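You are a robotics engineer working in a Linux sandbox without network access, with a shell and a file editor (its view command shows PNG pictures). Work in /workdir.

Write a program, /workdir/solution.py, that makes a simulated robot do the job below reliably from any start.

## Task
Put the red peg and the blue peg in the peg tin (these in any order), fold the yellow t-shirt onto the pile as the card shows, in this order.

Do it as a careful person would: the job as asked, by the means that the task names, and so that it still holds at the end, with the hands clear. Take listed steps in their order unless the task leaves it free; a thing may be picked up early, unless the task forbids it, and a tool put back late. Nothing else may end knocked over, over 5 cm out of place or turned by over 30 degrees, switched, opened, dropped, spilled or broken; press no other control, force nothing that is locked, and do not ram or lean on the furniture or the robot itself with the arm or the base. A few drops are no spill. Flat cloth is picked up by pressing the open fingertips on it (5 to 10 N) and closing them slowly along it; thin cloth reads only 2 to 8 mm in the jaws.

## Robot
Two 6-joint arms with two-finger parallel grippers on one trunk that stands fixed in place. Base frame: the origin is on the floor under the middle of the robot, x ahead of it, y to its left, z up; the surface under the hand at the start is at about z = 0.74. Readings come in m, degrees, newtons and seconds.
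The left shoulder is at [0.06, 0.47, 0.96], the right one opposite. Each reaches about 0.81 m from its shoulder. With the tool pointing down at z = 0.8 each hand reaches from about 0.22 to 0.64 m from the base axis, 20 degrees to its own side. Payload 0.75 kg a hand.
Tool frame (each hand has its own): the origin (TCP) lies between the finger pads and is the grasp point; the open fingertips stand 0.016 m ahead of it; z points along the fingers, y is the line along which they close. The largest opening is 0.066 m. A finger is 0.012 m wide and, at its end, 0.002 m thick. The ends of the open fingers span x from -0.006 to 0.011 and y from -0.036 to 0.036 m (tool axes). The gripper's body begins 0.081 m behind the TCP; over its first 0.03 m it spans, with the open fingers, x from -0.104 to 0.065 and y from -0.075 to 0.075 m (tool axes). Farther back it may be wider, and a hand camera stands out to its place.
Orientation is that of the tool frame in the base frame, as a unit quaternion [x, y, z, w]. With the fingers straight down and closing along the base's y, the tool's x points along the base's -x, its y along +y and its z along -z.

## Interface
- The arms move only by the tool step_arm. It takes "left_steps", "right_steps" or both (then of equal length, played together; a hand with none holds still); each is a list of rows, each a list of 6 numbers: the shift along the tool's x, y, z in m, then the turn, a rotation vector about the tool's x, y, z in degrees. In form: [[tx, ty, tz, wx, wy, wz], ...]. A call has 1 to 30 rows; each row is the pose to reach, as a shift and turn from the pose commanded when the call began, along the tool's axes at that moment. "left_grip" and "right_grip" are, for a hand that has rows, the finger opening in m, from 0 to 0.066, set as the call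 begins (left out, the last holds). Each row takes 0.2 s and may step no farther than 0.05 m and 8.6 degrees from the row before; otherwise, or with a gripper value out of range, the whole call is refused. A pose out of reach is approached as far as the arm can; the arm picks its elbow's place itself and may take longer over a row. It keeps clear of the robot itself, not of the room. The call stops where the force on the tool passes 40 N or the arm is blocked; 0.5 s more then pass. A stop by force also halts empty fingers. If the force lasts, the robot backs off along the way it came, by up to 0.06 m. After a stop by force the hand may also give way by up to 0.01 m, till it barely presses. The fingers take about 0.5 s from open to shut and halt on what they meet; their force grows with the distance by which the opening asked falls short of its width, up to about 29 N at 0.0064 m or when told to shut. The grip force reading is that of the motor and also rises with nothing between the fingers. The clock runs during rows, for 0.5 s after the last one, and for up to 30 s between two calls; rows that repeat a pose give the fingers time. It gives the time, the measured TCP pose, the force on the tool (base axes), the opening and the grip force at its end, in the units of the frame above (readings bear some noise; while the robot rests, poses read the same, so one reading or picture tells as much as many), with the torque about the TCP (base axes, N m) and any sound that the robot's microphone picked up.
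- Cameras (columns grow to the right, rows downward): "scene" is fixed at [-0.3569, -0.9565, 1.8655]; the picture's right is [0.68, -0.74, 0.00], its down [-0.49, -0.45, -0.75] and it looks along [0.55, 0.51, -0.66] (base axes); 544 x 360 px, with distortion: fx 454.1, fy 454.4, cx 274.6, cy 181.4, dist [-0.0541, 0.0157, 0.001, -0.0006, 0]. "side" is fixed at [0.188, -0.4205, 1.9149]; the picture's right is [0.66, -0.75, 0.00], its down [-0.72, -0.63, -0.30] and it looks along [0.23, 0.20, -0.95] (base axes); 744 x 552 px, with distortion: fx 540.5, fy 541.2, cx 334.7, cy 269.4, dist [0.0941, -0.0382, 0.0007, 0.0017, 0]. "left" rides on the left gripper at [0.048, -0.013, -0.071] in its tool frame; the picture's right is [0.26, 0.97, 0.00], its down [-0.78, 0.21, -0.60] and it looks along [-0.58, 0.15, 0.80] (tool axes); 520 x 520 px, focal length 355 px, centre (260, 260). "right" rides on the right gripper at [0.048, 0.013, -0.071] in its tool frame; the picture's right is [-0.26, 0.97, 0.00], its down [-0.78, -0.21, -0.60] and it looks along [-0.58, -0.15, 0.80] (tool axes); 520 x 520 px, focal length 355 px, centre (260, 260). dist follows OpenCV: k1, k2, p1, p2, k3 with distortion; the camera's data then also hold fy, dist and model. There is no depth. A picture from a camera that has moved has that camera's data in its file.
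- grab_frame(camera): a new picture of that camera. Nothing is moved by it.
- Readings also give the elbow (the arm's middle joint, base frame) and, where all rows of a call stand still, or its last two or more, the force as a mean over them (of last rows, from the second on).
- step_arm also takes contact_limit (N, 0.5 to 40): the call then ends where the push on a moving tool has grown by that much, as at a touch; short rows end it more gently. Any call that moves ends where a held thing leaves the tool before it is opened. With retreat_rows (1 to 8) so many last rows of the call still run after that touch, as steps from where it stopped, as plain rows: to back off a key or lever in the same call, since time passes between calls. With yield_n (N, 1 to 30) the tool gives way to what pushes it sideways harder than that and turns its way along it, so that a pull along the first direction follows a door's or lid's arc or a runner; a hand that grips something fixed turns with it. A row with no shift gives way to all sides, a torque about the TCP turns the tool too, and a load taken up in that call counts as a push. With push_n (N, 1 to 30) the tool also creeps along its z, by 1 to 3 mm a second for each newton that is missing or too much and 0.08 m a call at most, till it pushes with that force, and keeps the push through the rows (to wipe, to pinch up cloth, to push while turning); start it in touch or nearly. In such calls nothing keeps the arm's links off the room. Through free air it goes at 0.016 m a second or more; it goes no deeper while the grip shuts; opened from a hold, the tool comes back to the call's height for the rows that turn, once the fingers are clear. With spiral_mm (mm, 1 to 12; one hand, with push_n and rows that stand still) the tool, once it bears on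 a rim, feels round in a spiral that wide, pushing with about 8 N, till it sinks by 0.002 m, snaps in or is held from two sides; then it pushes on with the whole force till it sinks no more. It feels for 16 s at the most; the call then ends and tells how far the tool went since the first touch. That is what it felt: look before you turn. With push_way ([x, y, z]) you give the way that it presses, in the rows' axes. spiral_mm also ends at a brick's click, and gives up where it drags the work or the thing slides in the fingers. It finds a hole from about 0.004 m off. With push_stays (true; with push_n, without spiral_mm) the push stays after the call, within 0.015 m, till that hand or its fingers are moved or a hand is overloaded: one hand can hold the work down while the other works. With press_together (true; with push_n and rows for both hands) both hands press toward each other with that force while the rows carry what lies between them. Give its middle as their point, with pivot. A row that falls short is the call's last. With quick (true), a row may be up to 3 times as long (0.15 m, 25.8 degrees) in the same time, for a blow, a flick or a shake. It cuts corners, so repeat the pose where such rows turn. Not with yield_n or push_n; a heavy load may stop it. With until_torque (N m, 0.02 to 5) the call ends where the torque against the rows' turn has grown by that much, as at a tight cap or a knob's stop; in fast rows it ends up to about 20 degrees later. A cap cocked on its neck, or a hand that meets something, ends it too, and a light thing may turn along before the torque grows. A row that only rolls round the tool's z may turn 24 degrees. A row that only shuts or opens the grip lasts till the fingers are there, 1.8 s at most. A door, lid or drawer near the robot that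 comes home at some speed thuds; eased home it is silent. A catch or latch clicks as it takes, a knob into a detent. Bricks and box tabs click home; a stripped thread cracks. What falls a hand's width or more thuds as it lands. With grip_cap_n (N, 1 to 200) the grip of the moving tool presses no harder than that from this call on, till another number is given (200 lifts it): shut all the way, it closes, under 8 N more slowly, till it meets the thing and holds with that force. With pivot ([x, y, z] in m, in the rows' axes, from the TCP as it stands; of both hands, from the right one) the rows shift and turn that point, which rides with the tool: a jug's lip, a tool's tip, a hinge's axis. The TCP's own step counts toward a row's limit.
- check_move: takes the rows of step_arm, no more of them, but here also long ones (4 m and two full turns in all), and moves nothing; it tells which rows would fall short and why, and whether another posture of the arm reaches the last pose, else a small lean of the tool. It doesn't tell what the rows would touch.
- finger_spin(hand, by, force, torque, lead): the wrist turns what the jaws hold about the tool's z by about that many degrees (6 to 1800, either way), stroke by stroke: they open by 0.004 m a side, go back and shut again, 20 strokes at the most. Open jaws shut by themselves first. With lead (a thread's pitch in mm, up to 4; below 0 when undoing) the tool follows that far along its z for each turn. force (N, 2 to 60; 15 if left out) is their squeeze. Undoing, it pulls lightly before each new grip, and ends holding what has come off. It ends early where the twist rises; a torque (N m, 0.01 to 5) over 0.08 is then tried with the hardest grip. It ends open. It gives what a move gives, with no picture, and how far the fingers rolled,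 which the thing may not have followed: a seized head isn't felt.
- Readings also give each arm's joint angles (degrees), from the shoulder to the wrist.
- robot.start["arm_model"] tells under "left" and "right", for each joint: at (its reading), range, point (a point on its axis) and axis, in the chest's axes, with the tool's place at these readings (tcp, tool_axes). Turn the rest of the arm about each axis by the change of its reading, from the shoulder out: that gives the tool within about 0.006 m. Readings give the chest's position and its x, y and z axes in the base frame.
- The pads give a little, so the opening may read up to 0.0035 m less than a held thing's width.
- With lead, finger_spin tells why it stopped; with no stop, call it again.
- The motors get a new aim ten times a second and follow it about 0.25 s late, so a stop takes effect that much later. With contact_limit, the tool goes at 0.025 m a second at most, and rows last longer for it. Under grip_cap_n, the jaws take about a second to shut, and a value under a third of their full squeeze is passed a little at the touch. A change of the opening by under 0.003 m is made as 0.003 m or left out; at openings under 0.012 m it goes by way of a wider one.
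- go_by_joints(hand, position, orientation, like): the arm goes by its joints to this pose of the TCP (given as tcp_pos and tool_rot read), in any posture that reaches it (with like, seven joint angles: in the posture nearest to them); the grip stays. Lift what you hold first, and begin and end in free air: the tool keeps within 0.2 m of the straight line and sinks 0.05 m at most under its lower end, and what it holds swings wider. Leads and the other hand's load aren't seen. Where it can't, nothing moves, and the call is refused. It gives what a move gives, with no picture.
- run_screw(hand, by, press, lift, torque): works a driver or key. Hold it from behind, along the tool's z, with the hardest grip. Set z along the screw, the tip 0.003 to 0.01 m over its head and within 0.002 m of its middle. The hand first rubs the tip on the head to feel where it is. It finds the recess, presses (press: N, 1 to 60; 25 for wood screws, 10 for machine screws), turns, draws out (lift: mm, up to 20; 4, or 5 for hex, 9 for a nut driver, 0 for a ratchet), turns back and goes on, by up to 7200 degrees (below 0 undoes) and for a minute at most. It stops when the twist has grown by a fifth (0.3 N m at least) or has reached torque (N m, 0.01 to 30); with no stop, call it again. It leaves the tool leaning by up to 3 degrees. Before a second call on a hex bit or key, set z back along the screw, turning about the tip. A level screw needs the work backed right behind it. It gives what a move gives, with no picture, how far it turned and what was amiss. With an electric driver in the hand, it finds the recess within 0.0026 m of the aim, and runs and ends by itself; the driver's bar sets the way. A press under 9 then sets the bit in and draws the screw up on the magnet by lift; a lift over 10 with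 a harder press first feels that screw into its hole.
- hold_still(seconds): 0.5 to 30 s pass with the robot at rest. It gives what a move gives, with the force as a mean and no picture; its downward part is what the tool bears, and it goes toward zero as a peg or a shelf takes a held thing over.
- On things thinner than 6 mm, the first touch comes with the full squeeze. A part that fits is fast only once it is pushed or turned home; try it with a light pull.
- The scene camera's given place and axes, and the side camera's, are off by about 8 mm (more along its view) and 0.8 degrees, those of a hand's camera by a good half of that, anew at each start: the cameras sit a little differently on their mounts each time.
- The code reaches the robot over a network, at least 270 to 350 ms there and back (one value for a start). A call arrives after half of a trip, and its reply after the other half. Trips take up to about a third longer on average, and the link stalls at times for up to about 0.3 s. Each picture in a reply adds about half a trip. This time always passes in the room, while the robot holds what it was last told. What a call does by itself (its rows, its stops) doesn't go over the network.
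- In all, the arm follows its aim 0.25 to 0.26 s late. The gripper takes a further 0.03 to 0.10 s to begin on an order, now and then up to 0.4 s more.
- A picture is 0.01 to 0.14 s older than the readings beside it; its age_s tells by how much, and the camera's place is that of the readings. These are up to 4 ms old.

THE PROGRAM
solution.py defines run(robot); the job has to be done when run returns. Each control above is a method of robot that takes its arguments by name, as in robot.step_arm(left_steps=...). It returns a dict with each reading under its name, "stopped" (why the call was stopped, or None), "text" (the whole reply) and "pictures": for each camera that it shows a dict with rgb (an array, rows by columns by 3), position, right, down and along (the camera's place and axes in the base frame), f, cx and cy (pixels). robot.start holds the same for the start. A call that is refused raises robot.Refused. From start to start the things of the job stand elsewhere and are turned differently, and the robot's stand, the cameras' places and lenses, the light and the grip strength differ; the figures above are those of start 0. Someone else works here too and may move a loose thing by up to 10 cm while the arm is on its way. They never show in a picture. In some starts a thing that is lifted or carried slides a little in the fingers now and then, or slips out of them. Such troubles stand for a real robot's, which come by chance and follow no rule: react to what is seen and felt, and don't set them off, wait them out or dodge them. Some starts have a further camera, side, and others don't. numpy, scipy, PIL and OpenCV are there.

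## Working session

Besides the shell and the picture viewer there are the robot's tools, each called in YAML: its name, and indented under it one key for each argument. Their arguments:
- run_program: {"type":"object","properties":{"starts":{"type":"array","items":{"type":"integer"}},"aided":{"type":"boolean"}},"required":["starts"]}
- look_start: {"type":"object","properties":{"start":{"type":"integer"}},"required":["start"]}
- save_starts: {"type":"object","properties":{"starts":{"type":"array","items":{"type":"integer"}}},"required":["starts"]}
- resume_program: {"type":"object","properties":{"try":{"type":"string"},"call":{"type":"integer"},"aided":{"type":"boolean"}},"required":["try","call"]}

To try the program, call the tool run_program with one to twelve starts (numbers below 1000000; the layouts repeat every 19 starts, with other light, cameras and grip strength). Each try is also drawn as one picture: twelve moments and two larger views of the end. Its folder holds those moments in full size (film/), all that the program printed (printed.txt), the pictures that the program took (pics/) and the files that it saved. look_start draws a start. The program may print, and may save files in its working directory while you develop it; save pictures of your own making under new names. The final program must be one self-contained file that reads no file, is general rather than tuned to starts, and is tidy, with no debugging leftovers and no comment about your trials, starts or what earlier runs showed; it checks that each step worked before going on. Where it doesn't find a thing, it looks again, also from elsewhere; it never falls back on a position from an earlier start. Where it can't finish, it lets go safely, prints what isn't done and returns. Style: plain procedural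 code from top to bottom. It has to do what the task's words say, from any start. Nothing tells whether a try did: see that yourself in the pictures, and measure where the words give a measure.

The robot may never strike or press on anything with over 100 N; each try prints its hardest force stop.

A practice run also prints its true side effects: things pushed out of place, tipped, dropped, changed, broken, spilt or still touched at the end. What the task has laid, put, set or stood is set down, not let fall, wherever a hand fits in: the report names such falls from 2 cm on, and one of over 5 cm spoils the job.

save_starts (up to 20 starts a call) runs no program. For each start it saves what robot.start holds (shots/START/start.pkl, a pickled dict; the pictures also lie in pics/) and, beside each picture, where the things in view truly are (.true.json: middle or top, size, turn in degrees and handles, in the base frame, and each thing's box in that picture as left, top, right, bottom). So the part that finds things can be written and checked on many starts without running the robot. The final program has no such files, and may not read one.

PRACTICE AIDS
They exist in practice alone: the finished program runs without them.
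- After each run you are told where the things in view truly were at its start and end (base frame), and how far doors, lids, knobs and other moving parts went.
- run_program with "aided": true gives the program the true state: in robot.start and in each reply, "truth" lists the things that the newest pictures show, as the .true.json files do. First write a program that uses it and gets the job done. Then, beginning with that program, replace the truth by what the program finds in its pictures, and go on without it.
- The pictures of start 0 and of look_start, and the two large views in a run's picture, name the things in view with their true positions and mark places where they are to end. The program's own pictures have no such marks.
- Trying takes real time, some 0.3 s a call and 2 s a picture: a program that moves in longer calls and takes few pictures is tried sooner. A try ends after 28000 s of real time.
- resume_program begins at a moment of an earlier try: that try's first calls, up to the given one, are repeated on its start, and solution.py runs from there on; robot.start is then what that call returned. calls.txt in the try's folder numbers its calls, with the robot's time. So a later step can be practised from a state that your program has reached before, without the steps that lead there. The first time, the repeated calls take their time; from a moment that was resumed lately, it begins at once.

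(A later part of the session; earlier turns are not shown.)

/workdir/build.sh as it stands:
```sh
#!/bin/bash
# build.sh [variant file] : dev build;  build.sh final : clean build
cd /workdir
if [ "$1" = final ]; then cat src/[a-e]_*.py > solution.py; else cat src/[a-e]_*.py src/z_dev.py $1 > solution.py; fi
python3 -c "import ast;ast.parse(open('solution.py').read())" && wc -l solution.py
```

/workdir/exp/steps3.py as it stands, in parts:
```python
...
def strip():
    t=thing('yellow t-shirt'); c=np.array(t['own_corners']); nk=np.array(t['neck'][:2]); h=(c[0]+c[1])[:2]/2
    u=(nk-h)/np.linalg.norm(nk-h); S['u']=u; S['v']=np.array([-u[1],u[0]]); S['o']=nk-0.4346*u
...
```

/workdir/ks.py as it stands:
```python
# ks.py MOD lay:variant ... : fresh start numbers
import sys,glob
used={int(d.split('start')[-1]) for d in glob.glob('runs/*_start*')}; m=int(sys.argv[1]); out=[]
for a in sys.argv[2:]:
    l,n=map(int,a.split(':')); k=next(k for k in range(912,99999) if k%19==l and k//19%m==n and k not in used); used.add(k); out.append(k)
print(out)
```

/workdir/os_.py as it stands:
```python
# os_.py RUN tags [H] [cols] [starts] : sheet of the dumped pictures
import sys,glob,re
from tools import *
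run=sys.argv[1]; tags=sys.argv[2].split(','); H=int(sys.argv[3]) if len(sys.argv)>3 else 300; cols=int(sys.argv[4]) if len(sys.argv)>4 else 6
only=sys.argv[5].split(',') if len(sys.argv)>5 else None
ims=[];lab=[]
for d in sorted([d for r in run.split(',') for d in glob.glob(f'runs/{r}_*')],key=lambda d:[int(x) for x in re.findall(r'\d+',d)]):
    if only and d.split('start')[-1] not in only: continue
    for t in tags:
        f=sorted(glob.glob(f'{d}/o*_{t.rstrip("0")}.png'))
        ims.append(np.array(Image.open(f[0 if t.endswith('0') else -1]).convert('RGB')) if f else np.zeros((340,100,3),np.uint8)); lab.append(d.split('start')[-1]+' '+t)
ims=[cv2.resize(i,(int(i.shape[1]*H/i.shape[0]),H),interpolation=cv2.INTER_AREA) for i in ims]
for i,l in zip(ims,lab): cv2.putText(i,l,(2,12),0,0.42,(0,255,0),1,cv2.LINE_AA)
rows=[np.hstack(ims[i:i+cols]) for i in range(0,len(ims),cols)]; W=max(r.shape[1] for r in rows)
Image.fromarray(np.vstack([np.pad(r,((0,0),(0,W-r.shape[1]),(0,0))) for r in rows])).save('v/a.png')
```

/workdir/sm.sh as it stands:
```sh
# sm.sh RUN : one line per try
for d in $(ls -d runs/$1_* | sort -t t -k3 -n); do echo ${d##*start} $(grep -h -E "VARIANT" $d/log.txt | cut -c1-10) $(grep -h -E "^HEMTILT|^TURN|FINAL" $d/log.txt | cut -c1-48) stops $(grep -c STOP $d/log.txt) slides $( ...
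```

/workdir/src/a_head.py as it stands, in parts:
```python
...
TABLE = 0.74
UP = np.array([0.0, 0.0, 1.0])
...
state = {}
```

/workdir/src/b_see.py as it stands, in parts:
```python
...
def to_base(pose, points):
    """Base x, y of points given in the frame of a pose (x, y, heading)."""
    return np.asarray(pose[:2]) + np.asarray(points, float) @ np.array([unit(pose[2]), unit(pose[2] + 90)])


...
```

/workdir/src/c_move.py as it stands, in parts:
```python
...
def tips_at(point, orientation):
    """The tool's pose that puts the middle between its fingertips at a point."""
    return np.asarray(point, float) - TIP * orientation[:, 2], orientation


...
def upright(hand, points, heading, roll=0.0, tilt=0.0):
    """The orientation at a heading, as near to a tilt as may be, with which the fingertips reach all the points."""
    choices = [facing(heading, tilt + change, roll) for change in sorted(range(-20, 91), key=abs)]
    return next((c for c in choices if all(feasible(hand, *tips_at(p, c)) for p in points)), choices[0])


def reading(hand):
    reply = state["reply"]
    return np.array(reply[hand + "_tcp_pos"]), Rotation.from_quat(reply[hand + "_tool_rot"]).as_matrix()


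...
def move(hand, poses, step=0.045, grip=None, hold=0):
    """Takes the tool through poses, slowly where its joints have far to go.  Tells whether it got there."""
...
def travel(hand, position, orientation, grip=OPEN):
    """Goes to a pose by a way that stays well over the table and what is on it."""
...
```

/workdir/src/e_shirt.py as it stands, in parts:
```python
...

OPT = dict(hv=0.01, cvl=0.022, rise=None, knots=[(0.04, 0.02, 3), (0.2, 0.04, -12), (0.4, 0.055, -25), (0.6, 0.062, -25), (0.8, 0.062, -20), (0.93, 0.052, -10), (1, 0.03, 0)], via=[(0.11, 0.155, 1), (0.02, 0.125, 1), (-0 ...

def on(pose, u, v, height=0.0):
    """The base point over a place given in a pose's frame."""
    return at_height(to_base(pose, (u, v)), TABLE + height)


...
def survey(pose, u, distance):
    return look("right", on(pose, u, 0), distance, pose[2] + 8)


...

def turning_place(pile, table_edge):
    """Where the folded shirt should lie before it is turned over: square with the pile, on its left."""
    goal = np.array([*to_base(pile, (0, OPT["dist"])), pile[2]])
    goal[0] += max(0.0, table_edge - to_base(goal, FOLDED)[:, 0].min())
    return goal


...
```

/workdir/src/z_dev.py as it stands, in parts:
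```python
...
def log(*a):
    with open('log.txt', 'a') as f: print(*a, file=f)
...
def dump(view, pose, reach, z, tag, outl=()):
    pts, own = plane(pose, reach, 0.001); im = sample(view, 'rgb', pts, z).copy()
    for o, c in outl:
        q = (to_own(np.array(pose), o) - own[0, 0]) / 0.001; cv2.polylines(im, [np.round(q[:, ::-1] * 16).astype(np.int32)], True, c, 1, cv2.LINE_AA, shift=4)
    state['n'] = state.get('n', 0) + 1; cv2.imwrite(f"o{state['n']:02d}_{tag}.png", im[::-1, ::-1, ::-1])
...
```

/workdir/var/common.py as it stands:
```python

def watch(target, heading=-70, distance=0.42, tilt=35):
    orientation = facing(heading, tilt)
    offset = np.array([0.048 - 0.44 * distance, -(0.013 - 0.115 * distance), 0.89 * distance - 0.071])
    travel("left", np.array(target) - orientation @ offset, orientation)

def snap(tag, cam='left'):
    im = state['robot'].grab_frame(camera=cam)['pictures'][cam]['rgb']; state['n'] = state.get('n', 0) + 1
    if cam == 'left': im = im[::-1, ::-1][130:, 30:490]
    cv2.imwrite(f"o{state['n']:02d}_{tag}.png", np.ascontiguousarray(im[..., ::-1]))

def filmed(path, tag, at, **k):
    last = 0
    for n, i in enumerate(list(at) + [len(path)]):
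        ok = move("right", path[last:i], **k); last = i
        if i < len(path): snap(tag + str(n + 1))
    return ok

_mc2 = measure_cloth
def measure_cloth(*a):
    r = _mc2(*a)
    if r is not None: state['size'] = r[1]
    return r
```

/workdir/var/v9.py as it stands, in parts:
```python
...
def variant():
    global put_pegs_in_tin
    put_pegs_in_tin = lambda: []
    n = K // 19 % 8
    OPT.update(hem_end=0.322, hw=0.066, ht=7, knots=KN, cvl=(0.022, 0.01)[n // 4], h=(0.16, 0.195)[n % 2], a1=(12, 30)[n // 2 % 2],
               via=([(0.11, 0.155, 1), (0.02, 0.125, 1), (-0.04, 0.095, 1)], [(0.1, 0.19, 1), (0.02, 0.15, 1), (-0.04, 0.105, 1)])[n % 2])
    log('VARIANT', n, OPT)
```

View /workdir/v/a.png

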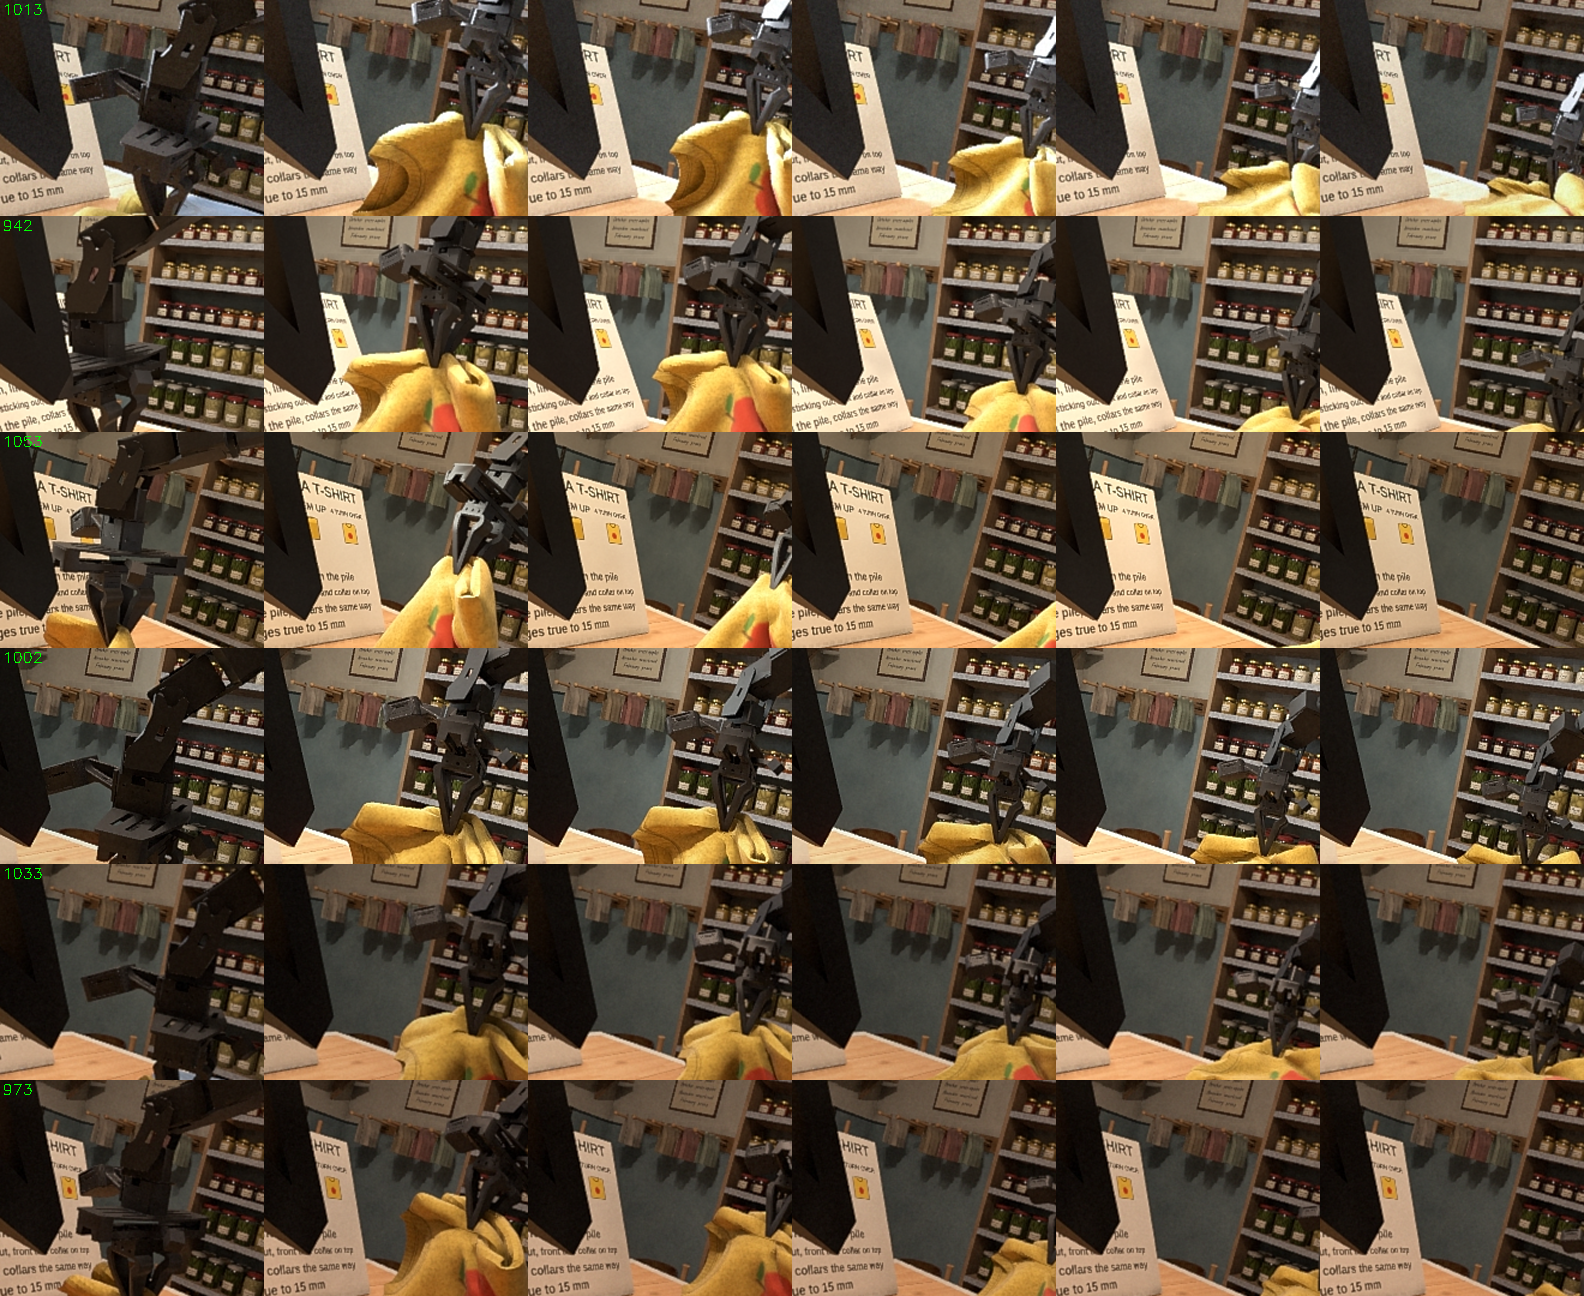

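```bash
cd /workdir; cat > rs.py <<'E'
# rs.py RUN starts prefix n0 n1 [y0 y1 x0 x1 scale] : side snapshots
import glob,cv2,numpy as np,sys
a=sys.argv; y0,y1,x0,x1=map(int,a[6:10]) if len(a)>6 else (120,310,90,350); f=float(a[10]) if len(a)>10 else 1.1
rows=[]
for k in a[2].split(','):
    ims=[cv2.resize(cv2.imread(glob.glob(f'runs/{a[1]}_start{k}/o*_{a[3]}{t}.png')[0])[y0:y1,x0:x1],None,fx=f,fy=f,interpolation=cv2.INTER_CUBIC) for t in range(int(a[4]),int(a[5])+1)]
    cv2.putText(ims[0],str(k),(2,14),0,.5,(0,255,0),1); rows.append(np.hstack(ims))
cv2.imwrite('v/a.png',np.vstack(rows))
E
python3 rs.py 023 1013,942,1002,1033,997 roll 1 6
```

```text
(no output)
```

View /workdir/v/a.png

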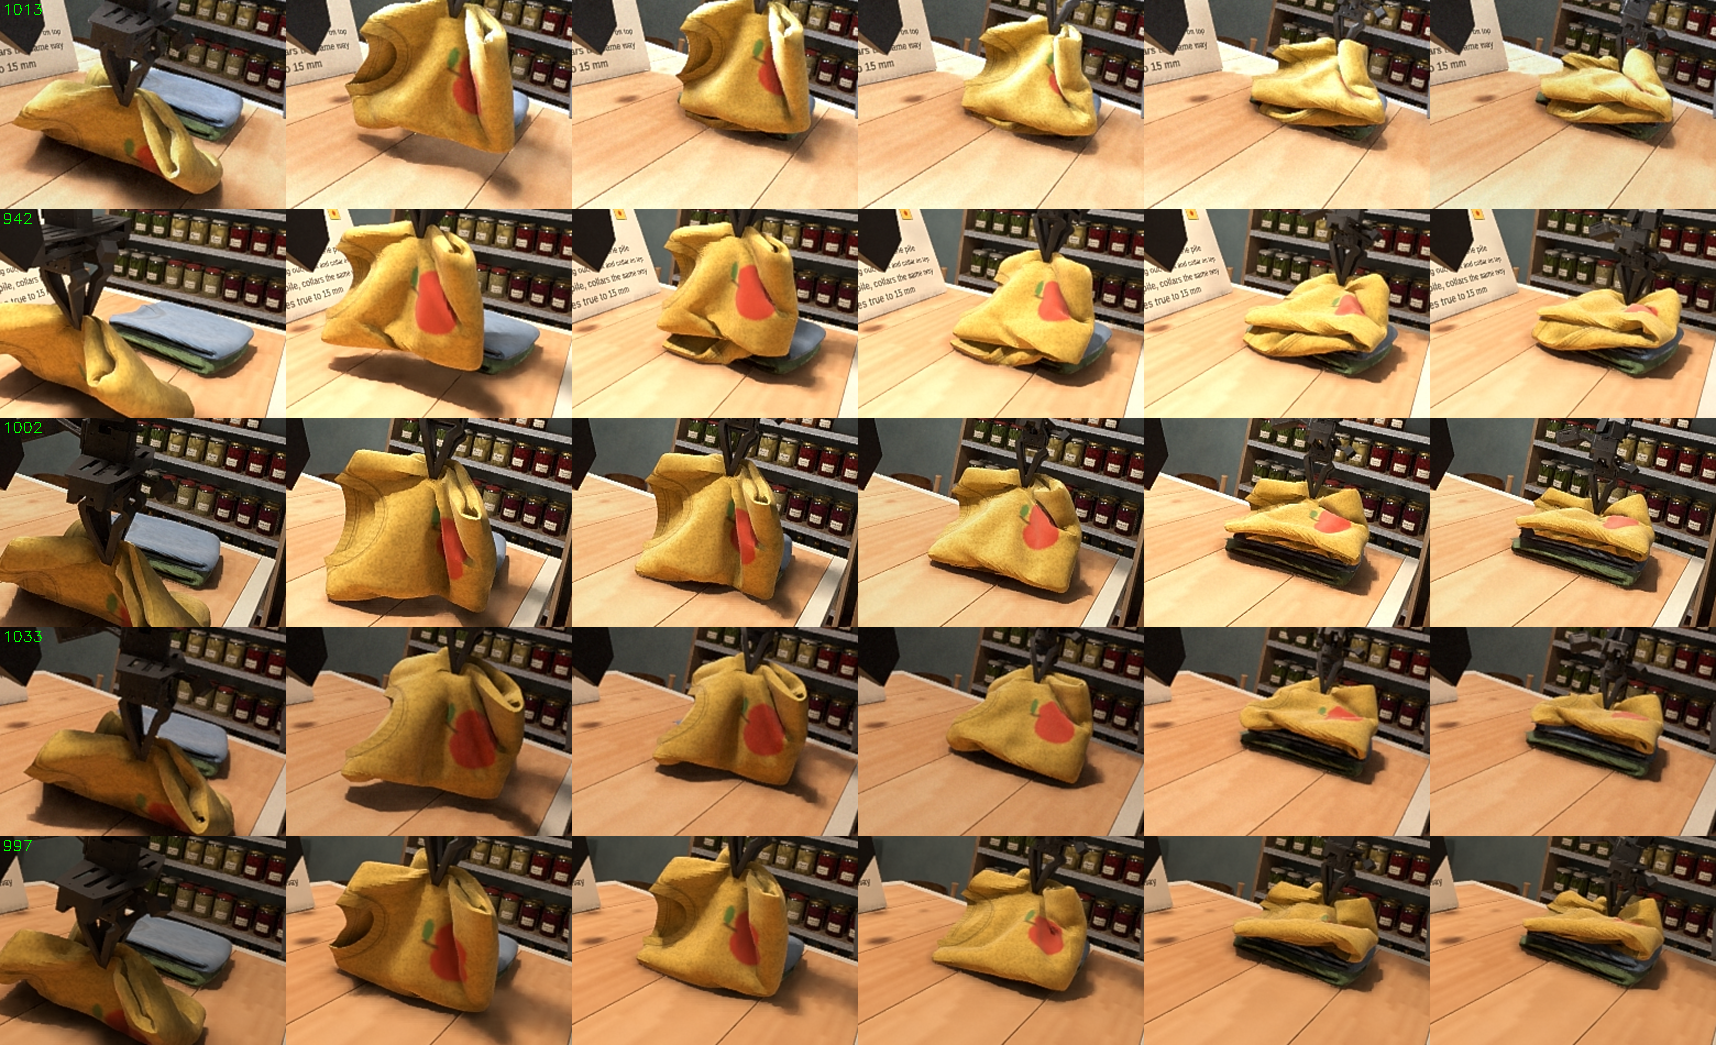

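```bash
cd /workdir
for d in runs/02[0-3]_*; do echo -n "${d:6:2}/${d##*start} $(grep -B2 "^TURN" $d/log.txt | grep -o "gap=0.0[0-9]*" | cut -c8-) $(grep -A1 "^TURN" $d/log.txt | grep -o "gap=0.0[0-9]*" | cut -c8-) | "; done
python3 - <<'E'
s=open('src/e_shirt.py').read()
s=s.replace('''def turning_place(''','''def stroke(start, end, heading):
    """Draws the open fingertips lightly over the cloth, to lay flat what stands up."""
    first, last = upright("right", [start, start + UP * 0.04], heading), upright("right", [end, end + UP * 0.03], heading)
    travel("right", *tips_at(start + UP * 0.04, first))
    trail = state["right"][0] - reading("right")[0]
    move("right", [tips_at(start + 0.5 * trail, first), tips_at(end + 0.5 * trail, last), tips_at(end + UP * 0.03, last)], step=0.015)


def turning_place(''')
s=s.replace('via=[(0.11, 0.155, 1), (0.02, 0.125, 1), (-0.04, 0.095, 1)]','via=[(0.115, 0.145, 1), (0.02, 0.12, 1), (-0.04, 0.092, 1)]').replace('h=0.16,','h=0.15,').replace('a1=12','a1=18')
s=s.replace('knots=[(0.04, 0.02, 3), (0.2, 0.04, -12), (0.4, 0.055, -25), (0.6, 0.062, -25), (0.8, 0.062, -20), (0.93, 0.052, -10), (1, 0.03, 0)]','knots=[(0.04, 0.025, 3), (0.2, 0.07, -12), (0.4, 0.125, -25), (0.6, 0.145, -25), (0.8, 0.125, -20), (0.93, 0.08, -10), (1, 0.03, 0)]')
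s=s.replace('hv=0.01','hv=0.004').replace('hem_end=0.315','hem_end=0.32')
open('src/e_shirt.py','w').write(s)
E
cat > var/v10.py <<'E'

_hem = fold_hem_up
def fold_hem_up(strip, length):
    r = _hem(strip, length)
    packet = np.array([*to_base(strip, (0.11, 0)), strip[2]])
    def pic(tag): dump(survey(packet, 0, 0.33), packet, (0.14, 0.12), TABLE + 0.015, tag)
    pic('rakeA')
    z = OPT['z']
    stroke(on(packet, -0.03, 0, z), on(packet, 0.10, 0, z), strip[2])
    pic('rakeB')
    for side in (1, -1):
        stroke(on(packet, -0.03, 0.01 * side, z), on(packet, 0.10, 0.04 * side, z), strip[2])
    pic('rakeC')
    return r

def variant():
    global put_pegs_in_tin
    put_pegs_in_tin = lambda: []
    n = K // 19 % 2
    OPT.update(z=(0.015, 0.02)[n])
    log('VARIANT', n, OPT)
E
./build.sh "var/common.py var/v10.py"; python3 ks.py 2 18:1 3:0 2:0 12:1 9:1 5:0 7:0 8:1 11:0 15:1 16:0 1:1
```

```text
20/1012 084 076 | 20/1026 076 047 | 20/1027 086 083 | 20/1077 161 139 | 20/1131 077 07 | 20/1161 064 059 | 20/937 082 071 | 20/950 104 086 | 20/971 097 083 | 20/974 097 072 | 20/989 101 09 | 20/994 093 084 | 21/1006 079 077 | 21/1008 08 07 | 21/1018 085 07 | 21/1028 094 085 | 21/1051 09 084 | 21/915 078 067 | 21/935 061 034 | 21/957 062 052 | 21/959 088 084 | 21/977 076 065 | 21/986 105 085 | 21/998 104 08 | 22/1010 08 068 | 22/1044 112 1 | 22/1088 094 078 | 22/921 078 071 | 22/923 089 078 | 22/939 08 07 | 22/954 074 066 | 22/962 072 066 | 22/975 101 093 | 22/976 088 082 | 22/982 092 083 | 22/988 097 084 | 23/1002 074 067 | 23/1013 077 068 | 23/1033 075 062 | 23/1053 078 07 | 23/1082 079 072 | 23/1086 094 09 | 23/1104 074 068 | 23/1178 076 07 | 23/942 086 069 | 23/973 079 074 | 23/981 103 074 | 23/997 068 065 | 1034 solution.py
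[949, 953, 990, 943, 978, 917, 919, 1015, 961, 946, 928, 1046]
```

run_program:
  starts: [949,953,990,943,978,917,919,1015,961,946,928,1046]

```text
start 949: the program ran to its end; ended at 204 s after 121 calls; force stops 0; side effects: none; picture: runs/024_start949/film.png
truly, at the start (base frame, m): red peg middle [0.461, 0.207, 0.748], turned 179.0 degrees; wash tin top [0.545, 0.07, 0.744], turned -90.0 degrees; blue peg middle [0.437, 0.077, 0.748], turned 42.0 degrees; yellow t-shirt middle [0.581, -0.28, 0.742], its own corners (two of the hem, then the upper outer ends) [[0.359, -0.458, 0.742], [0.341, -0.126, 0.742], [0.683, -0.022, 0.743], [0.709, -0.526, 0.743]], the middle of its top edge [0.784, -0.269, 0.742], 100% lying open; peg tin middle [0.545, 0.07, 0.757], turned -90.0 degrees
truly, at the end (base frame, m): red peg middle [0.461, 0.207, 0.748], turned 179.0 degrees; wash tin top [0.545, 0.07, 0.744], turned -90.0 degrees; blue peg middle [0.437, 0.077, 0.748], turned 42.0 degrees; yellow t-shirt middle [0.514, -0.698, 0.795], its own corners (two of the hem, then the upper outer ends) [[0.604, -0.701, 0.787], [0.604, -0.684, 0.792], [0.53, -0.618, 0.784], [0.586, -0.694, 0.801]], the middle of its top edge [0.612, -0.638, 0.783], 26% lying open; folded blue t-shirt middle [0.508, -0.669, 0.771], turned -61.0 degrees; folded green t-shirt middle [0.515, -0.665, 0.75], turned -64.0 degrees

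start 953: the program ran to its end; ended at 168 s after 95 calls; force stops 0; side effects: none; picture: runs/024_start953/film.png
truly, at the start (base frame, m): red peg middle [0.315, -0.003, 0.748], turned -79.0 degrees; wash tin top [0.495, 0.07, 0.744], turned -90.0 degrees; blue peg middle [0.382, 0.029, 0.748], turned -129.0 degrees; yellow t-shirt middle [0.531, -0.28, 0.742], its own corners (two of the hem, then the upper outer ends) [[0.309, -0.458, 0.742], [0.291, -0.126, 0.742], [0.633, -0.022, 0.743], [0.659, -0.526, 0.743]], the middle of its top edge [0.734, -0.269, 0.742], 100% lying open; peg tin middle [0.495, 0.07, 0.757], turned -90.0 degrees
truly, at the end (base frame, m): red peg middle [0.315, -0.003, 0.748], turned -79.0 degrees; wash tin top [0.495, 0.07, 0.744], turned -90.0 degrees; blue peg middle [0.382, 0.029, 0.748], turned -129.0 degrees; yellow t-shirt middle [0.752, -0.287, 0.76], its own corners (two of the hem, then the upper outer ends) [[0.816, -0.31, 0.775], [0.809, -0.317, 0.759], [0.763, -0.338, 0.771], [0.814, -0.267, 0.747]], the middle of its top edge [0.814, -0.327, 0.751], 21% lying open; folded blue t-shirt middle [0.517, -0.669, 0.771], turned -63.0 degrees; folded green t-shirt middle [0.524, -0.664, 0.75], turned -66.0 degrees
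Not done: the t-shirt was lost from sight.

start 990: the program ran to its end; ended at 220 s after 119 calls; force stops 0; side effects: none; picture: runs/024_start990/film.png
truly, at the start (base frame, m): red peg middle [0.291, 0.068, 0.748], turned -33.0 degrees; wash tin top [0.445, 0.12, 0.744], turned -90.0 degrees; blue peg middle [0.454, 0.281, 0.748], turned 5.0 degrees; yellow t-shirt middle [0.481, -0.23, 0.742], its own corners (two of the hem, then the upper outer ends) [[0.259, -0.408, 0.742], [0.241, -0.076, 0.742], [0.583, 0.028, 0.743], [0.609, -0.476, 0.743]], the middle of its top edge [0.684, -0.219, 0.742], 100% lying open; peg tin middle [0.445, 0.12, 0.757], turned -90.0 degrees
truly, at the end (base frame, m): red peg middle [0.291, 0.068, 0.748], turned -33.0 degrees; wash tin top [0.445, 0.12, 0.744], turned -90.0 degrees; blue peg middle [0.454, 0.281, 0.748], turned 5.0 degrees; yellow t-shirt middle [0.353, -0.643, 0.796], its own corners (two of the hem, then the upper outer ends) [[0.43, -0.65, 0.792], [0.431, -0.671, 0.789], [0.414, -0.612, 0.792], [0.401, -0.69, 0.796]], the middle of its top edge [0.465, -0.651, 0.783], 25% lying open; folded blue t-shirt middle [0.379, -0.637, 0.771], turned -93.0 degrees; folded green t-shirt middle [0.389, -0.637, 0.75], turned -96.0 degrees; peg tin middle [0.445, 0.12, 0.757], turned -90.0 degrees

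start 943: the program ran to its end; ended at 213 s after 120 calls; force stops 0; side effects: none; picture: runs/024_start943/film.png
truly, at the start (base frame, m): red peg middle [0.431, 0.008, 0.748], turned 67.0 degrees; wash tin top [0.326, 0.114, 0.744], turned -177.0 degrees; blue peg middle [0.294, -0.12, 0.748], turned 157.0 degrees; yellow t-shirt middle [0.481, -0.33, 0.742], its own corners (two of the hem, then the upper outer ends) [[0.259, -0.508, 0.742], [0.241, -0.176, 0.742], [0.583, -0.072, 0.743], [0.609, -0.576, 0.743]], the middle of its top edge [0.684, -0.319, 0.742], 100% lying open; peg tin middle [0.326, 0.114, 0.757], turned -177.0 degrees
truly, at the end (base frame, m): red peg middle [0.431, 0.008, 0.748], turned 67.0 degrees; wash tin top [0.326, 0.114, 0.744], turned -177.0 degrees; blue peg middle [0.294, -0.12, 0.748], turned 157.0 degrees; yellow t-shirt middle [0.342, -0.688, 0.798], its own corners (two of the hem, then the upper outer ends) [[0.406, -0.714, 0.791], [0.402, -0.689, 0.794], [0.392, -0.626, 0.785], [0.394, -0.731, 0.803]], the middle of its top edge [0.459, -0.666, 0.783], 25% lying open; folded blue t-shirt middle [0.366, -0.677, 0.771], turned -87.0 degrees; folded green t-shirt middle [0.377, -0.671, 0.75], turned -90.0 degrees; peg tin middle [0.326, 0.114, 0.757], turned -177.0 degrees

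start 978: the program ran to its end; ended at 195 s after 110 calls; force stops 0; side effects: none; picture: runs/024_start978/film.png
truly, at the start (base frame, m): red peg middle [0.388, 0.013, 0.748], turned 99.0 degrees; wash tin top [0.495, 0.02, 0.744], turned -90.0 degrees; blue peg middle [0.402, 0.18, 0.748], turned -90.0 degrees; yellow t-shirt middle [0.531, -0.33, 0.742], its own corners (two of the hem, then the upper outer ends) [[0.309, -0.508, 0.742], [0.291, -0.176, 0.742], [0.633, -0.072, 0.743], [0.659, -0.576, 0.743]], the middle of its top edge [0.734, -0.319, 0.742], 100% lying open; peg tin middle [0.495, 0.02, 0.757], turned -90.0 degrees
truly, at the end (base frame, m): red peg middle [0.388, 0.013, 0.748], turned 99.0 degrees; wash tin top [0.495, 0.02, 0.744], turned -90.0 degrees; blue peg middle [0.402, 0.18, 0.748], turned -90.0 degrees; yellow t-shirt middle [0.494, -0.774, 0.797], its own corners (two of the hem, then the upper outer ends) [[0.563, -0.785, 0.79], [0.562, -0.777, 0.794], [0.531, -0.716, 0.787], [0.546, -0.814, 0.799]], the middle of its top edge [0.603, -0.74, 0.783], 26% lying open; folded blue t-shirt middle [0.523, -0.752, 0.771], turned -87.0 degrees; folded green t-shirt middle [0.535, -0.746, 0.75], turned -90.0 degrees

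start 917: the program ran to its end; ended at 217 s after 128 calls; force stops 0; side effects: none; picture: runs/024_start917/film.png
truly, at the start (base frame, m): red peg middle [0.276, 0.146, 0.748], turned -151.0 degrees; wash tin top [0.395, 0.02, 0.744], turned -90.0 degrees; blue peg middle [0.255, -0.077, 0.748], turned 26.0 degrees; yellow t-shirt middle [0.431, -0.33, 0.742], its own corners (two of the hem, then the upper outer ends) [[0.209, -0.508, 0.742], [0.191, -0.176, 0.742], [0.533, -0.072, 0.743], [0.559, -0.576, 0.743]], the middle of its top edge [0.634, -0.319, 0.742], 100% lying open; peg tin middle [0.395, 0.02, 0.757], turned -90.0 degrees
truly, at the end (base frame, m): red peg middle [0.276, 0.146, 0.748], turned -151.0 degrees; wash tin top [0.395, 0.02, 0.744], turned -90.0 degrees; blue peg middle [0.255, -0.077, 0.748], turned 26.0 degrees; yellow t-shirt middle [0.363, -0.742, 0.796], its own corners (two of the hem, then the upper outer ends) [[0.438, -0.702, 0.79], [0.428, -0.724, 0.792], [0.4, -0.673, 0.797], [0.424, -0.785, 0.804]], the middle of its top edge [0.472, -0.702, 0.783], 27% lying open; folded blue t-shirt middle [0.367, -0.737, 0.771], turned -72.0 degrees; folded green t-shirt middle [0.376, -0.726, 0.75], turned -75.0 degrees

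start 919: the program ran to its end; ended at 225 s after 122 calls; force stops 0; side effects: none; picture: runs/024_start919/film.png
truly, at the start (base frame, m): red peg middle [0.352, 0.227, 0.748], turned -32.0 degrees; wash tin top [0.445, 0.12, 0.744], turned -90.0 degrees; blue peg middle [0.298, 0.072, 0.748], turned -154.0 degrees; yellow t-shirt middle [0.481, -0.23, 0.742], its own corners (two of the hem, then the upper outer ends) [[0.259, -0.408, 0.742], [0.241, -0.076, 0.742], [0.583, 0.028, 0.743], [0.609, -0.476, 0.743]], the middle of its top edge [0.684, -0.219, 0.742], 100% lying open; peg tin middle [0.445, 0.12, 0.757], turned -90.0 degrees
truly, at the end (base frame, m): red peg middle [0.352, 0.227, 0.748], turned -32.0 degrees; wash tin top [0.445, 0.12, 0.744], turned -90.0 degrees; blue peg middle [0.298, 0.072, 0.748], turned -154.0 degrees; yellow t-shirt middle [0.419, -0.659, 0.796], its own corners (two of the hem, then the upper outer ends) [[0.495, -0.645, 0.789], [0.494, -0.644, 0.793], [0.465, -0.608, 0.793], [0.483, -0.685, 0.797]], the middle of its top edge [0.532, -0.627, 0.783], 26% lying open; folded blue t-shirt middle [0.446, -0.647, 0.771], turned -76.0 degrees; folded green t-shirt middle [0.456, -0.634, 0.75], turned -78.0 degrees; peg tin middle [0.445, 0.12, 0.757], turned -90.0 degrees

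start 1015: the program ran to its end; ended at 200 s after 118 calls; force stops 0; side effects: none; picture: runs/024_start1015/film.png
truly, at the start (base frame, m): red peg middle [0.464, 0.157, 0.748], turned 82.0 degrees; wash tin top [0.352, 0.241, 0.744], turned -9.0 degrees; blue peg middle [0.302, 0.011, 0.748], turned -4.0 degrees; yellow t-shirt middle [0.481, -0.23, 0.742], its own corners (two of the hem, then the upper outer ends) [[0.259, -0.408, 0.742], [0.241, -0.076, 0.742], [0.583, 0.028, 0.743], [0.609, -0.476, 0.743]], the middle of its top edge [0.684, -0.219, 0.742], 100% lying open; peg tin middle [0.352, 0.241, 0.757], turned -9.0 degrees
truly, at the end (base frame, m): red peg middle [0.464, 0.157, 0.748], turned 82.0 degrees; wash tin top [0.352, 0.241, 0.744], turned -9.0 degrees; blue peg middle [0.302, 0.011, 0.748], turned -4.0 degrees; yellow t-shirt middle [0.371, -0.605, 0.797], its own corners (two of the hem, then the upper outer ends) [[0.426, -0.659, 0.789], [0.435, -0.644, 0.794], [0.431, -0.59, 0.788], [0.402, -0.666, 0.799]], the middle of its top edge [0.488, -0.636, 0.783], 27% lying open; folded blue t-shirt middle [0.397, -0.605, 0.771], turned -116.0 degrees; folded green t-shirt middle [0.406, -0.601, 0.75], turned -119.0 degrees; peg tin middle [0.352, 0.241, 0.757], turned -9.0 degrees

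start 961: the program ran to its end; ended at 219 s after 127 calls; force stops 0; side effects: none; picture: runs/024_start961/film.png
truly, at the start (base frame, m): red peg middle [0.3, 0.028, 0.748], turned 65.0 degrees; wash tin top [0.445, 0.07, 0.744], turned -90.0 degrees; blue peg middle [0.343, 0.161, 0.748], turned 141.0 degrees; yellow t-shirt middle [0.481, -0.279, 0.742], its own corners (two of the hem, then the upper outer ends) [[0.259, -0.458, 0.742], [0.241, -0.125, 0.742], [0.583, -0.021, 0.743], [0.609, -0.526, 0.743]], the middle of its top edge [0.684, -0.269, 0.742], 100% lying open; peg tin middle [0.445, 0.07, 0.757], turned -90.0 degrees
truly, at the end (base frame, m): red peg middle [0.3, 0.028, 0.748], turned 65.0 degrees; wash tin top [0.445, 0.07, 0.744], turned -90.0 degrees; blue peg middle [0.343, 0.161, 0.748], turned 141.0 degrees; yellow t-shirt middle [0.403, -0.682, 0.796], its own corners (two of the hem, then the upper outer ends) [[0.472, -0.725, 0.788], [0.479, -0.719, 0.793], [0.47, -0.656, 0.796], [0.441, -0.744, 0.796]], the middle of its top edge [0.52, -0.692, 0.783], 27% lying open; folded blue t-shirt middle [0.415, -0.679, 0.771], turned -98.0 degrees; folded green t-shirt middle [0.425, -0.682, 0.75], turned -101.0 degrees; folding card middle [0.776, -0.609, 0.873], turned -88.0 degrees

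start 946: the program ran to its end; ended at 225 s after 127 calls; force stops 0; side effects: none; picture: runs/024_start946/film.png
truly, at the start (base frame, m): red peg middle [0.292, 0.034, 0.748], turned 126.0 degrees; wash tin top [0.445, 0.17, 0.744], turned -90.0 degrees; blue peg middle [0.298, 0.289, 0.748], turned -153.0 degrees; yellow t-shirt middle [0.481, -0.18, 0.742], its own corners (two of the hem, then the upper outer ends) [[0.259, -0.358, 0.742], [0.241, -0.026, 0.742], [0.583, 0.078, 0.743], [0.609, -0.426, 0.743]], the middle of its top edge [0.684, -0.169, 0.742], 100% lying open; peg tin middle [0.445, 0.17, 0.757], turned -90.0 degrees
truly, at the end (base frame, m): red peg middle [0.292, 0.034, 0.748], turned 126.0 degrees; wash tin top [0.445, 0.17, 0.744], turned -90.0 degrees; blue peg middle [0.298, 0.289, 0.748], turned -153.0 degrees; yellow t-shirt middle [0.482, -0.584, 0.796], its own corners (two of the hem, then the upper outer ends) [[0.558, -0.549, 0.79], [0.554, -0.564, 0.793], [0.511, -0.518, 0.79], [0.547, -0.616, 0.801]], the middle of its top edge [0.584, -0.529, 0.783], 26% lying open; folded blue t-shirt middle [0.498, -0.577, 0.771], turned -67.0 degrees; folded green t-shirt middle [0.506, -0.569, 0.75], turned -70.0 degrees; peg tin middle [0.445, 0.17, 0.757], turned -90.0 degrees

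start 928: the program ran to its end; ended at 214 s after 126 calls; force stops 0; side effects: none; picture: runs/024_start928/film.png
truly, at the start (base frame, m): red peg middle [0.377, 0.029, 0.748], turned 54.0 degrees; wash tin top [0.346, 0.244, 0.744], turned -176.0 degrees; blue peg middle [0.294, 0.116, 0.748], turned 57.0 degrees; yellow t-shirt middle [0.481, -0.23, 0.742], its own corners (two of the hem, then the upper outer ends) [[0.259, -0.408, 0.742], [0.241, -0.076, 0.742], [0.583, 0.028, 0.743], [0.609, -0.476, 0.743]], the middle of its top edge [0.684, -0.219, 0.742], 100% lying open; peg tin middle [0.346, 0.244, 0.757], turned -176.0 degrees
truly, at the end (base frame, m): red peg middle [0.377, 0.029, 0.748], turned 54.0 degrees; wash tin top [0.346, 0.244, 0.744], turned -176.0 degrees; blue peg middle [0.294, 0.116, 0.748], turned 57.0 degrees; yellow t-shirt middle [0.451, -0.631, 0.797], its own corners (two of the hem, then the upper outer ends) [[0.537, -0.603, 0.787], [0.53, -0.631, 0.791], [0.511, -0.578, 0.792], [0.503, -0.684, 0.807]], the middle of its top edge [0.55, -0.64, 0.785], 25% lying open; folded blue t-shirt middle [0.474, -0.633, 0.771], turned -93.0 degrees; folded green t-shirt middle [0.483, -0.632, 0.75], turned -96.0 degrees; peg tin middle [0.346, 0.244, 0.757], turned -176.0 degrees

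start 1046: the program ran to its end; ended at 238 s after 134 calls; force stops 0; side effects: none; picture: runs/024_start1046/film.png
truly, at the start (base frame, m): red peg middle [0.322, 0.294, 0.748], turned -81.0 degrees; wash tin top [0.445, 0.22, 0.744], turned -90.0 degrees; blue peg middle [0.41, 0.106, 0.748], turned 21.0 degrees; yellow t-shirt middle [0.481, -0.129, 0.742], its own corners (two of the hem, then the upper outer ends) [[0.259, -0.308, 0.742], [0.241, 0.025, 0.742], [0.583, 0.129, 0.743], [0.609, -0.376, 0.743]], the middle of its top edge [0.684, -0.119, 0.742], 100% lying open; peg tin middle [0.445, 0.22, 0.757], turned -90.0 degrees
truly, at the end (base frame, m): red peg middle [0.322, 0.294, 0.748], turned -81.0 degrees; wash tin top [0.445, 0.22, 0.744], turned -90.0 degrees; blue peg middle [0.41, 0.106, 0.748], turned 21.0 degrees; yellow t-shirt middle [0.366, -0.505, 0.795], its own corners (two of the hem, then the upper outer ends) [[0.444, -0.495, 0.79], [0.44, -0.502, 0.794], [0.421, -0.455, 0.792], [0.422, -0.557, 0.805]], the middle of its top edge [0.479, -0.519, 0.789], 26% lying open; folded blue t-shirt middle [0.393, -0.515, 0.771], turned -94.0 degrees; folded green t-shirt middle [0.403, -0.515, 0.75], turned -97.0 degrees; peg tin middle [0.445, 0.22, 0.757], turned -90.0 degrees
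```

```bash
cd /workdir; bash sm.sh 024; python3 os_.py 024 rakeA,rakeB,rakeC,final 185 12
```

```text
917 VARIANT 0 HEMTILT 1 0.242 TURN 0 18 FINAL [ 3. -1.] -3.0 [216. 180.] 0.95 stops 0 slides 1
919 VARIANT 0 HEMTILT 7 0.271 TURN 0 18 FINAL [-20. -2.] 3.0 [219. 171.] 0.932 stops 1 slides 1
928 VARIANT 0 HEMTILT 7 0.271 TURN 0 18 FINAL [-14. 1.] 0.5 [209. 180.] 0.94 stops 3 slides 2
943 VARIANT 1 HEMTILT 7 0.272 TURN 0 18 FINAL [-10. -8.] 2.0 [213. 168.] 0.819 stops 1 slides 1
946 VARIANT 1 HEMTILT 7 0.274 TURN 0 18 FINAL [-7. 4.] -4.0 [217. 181.] 0.91 stops 4 slides 2
949 VARIANT 1 HEMTILT 7 0.348 TURN 3 0 FINAL [ -0. -23.] 1.0 [224. 172.] 0.792 stops 3 slides 1
953 VARIANT 0 HEMTILT 7 0.296 stops 4 slides 1
961 VARIANT 0 HEMTILT 7 0.271 TURN 0 18 FINAL [-1. -4.] -2.0 [227. 186.] 0.824 stops 3 slides 2
978 VARIANT 1 HEMTILT 7 0.296 TURN 9 0 FINAL [-19. -13.] 8.0 [207. 179.] 0.941 stops 2 slides 1
990 VARIANT 0 HEMTILT 7 0.268 TURN 0 18 FINAL [-17. -5.] -2.0 [216. 175.] 0.924 stops 1 slides 1
1015 VARIANT 1 HEMTILT 7 0.274 TURN 0 18 FINAL [-12. -7.] 4.0 [217. 187.] 0.912 stops 1 slides 1
1046 VARIANT 1 HEMTILT 7 0.273 TURN 0 18 FINAL [-17. 9.] 1.5 [216. 181.] 0.839 stops 4 slides 4
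```

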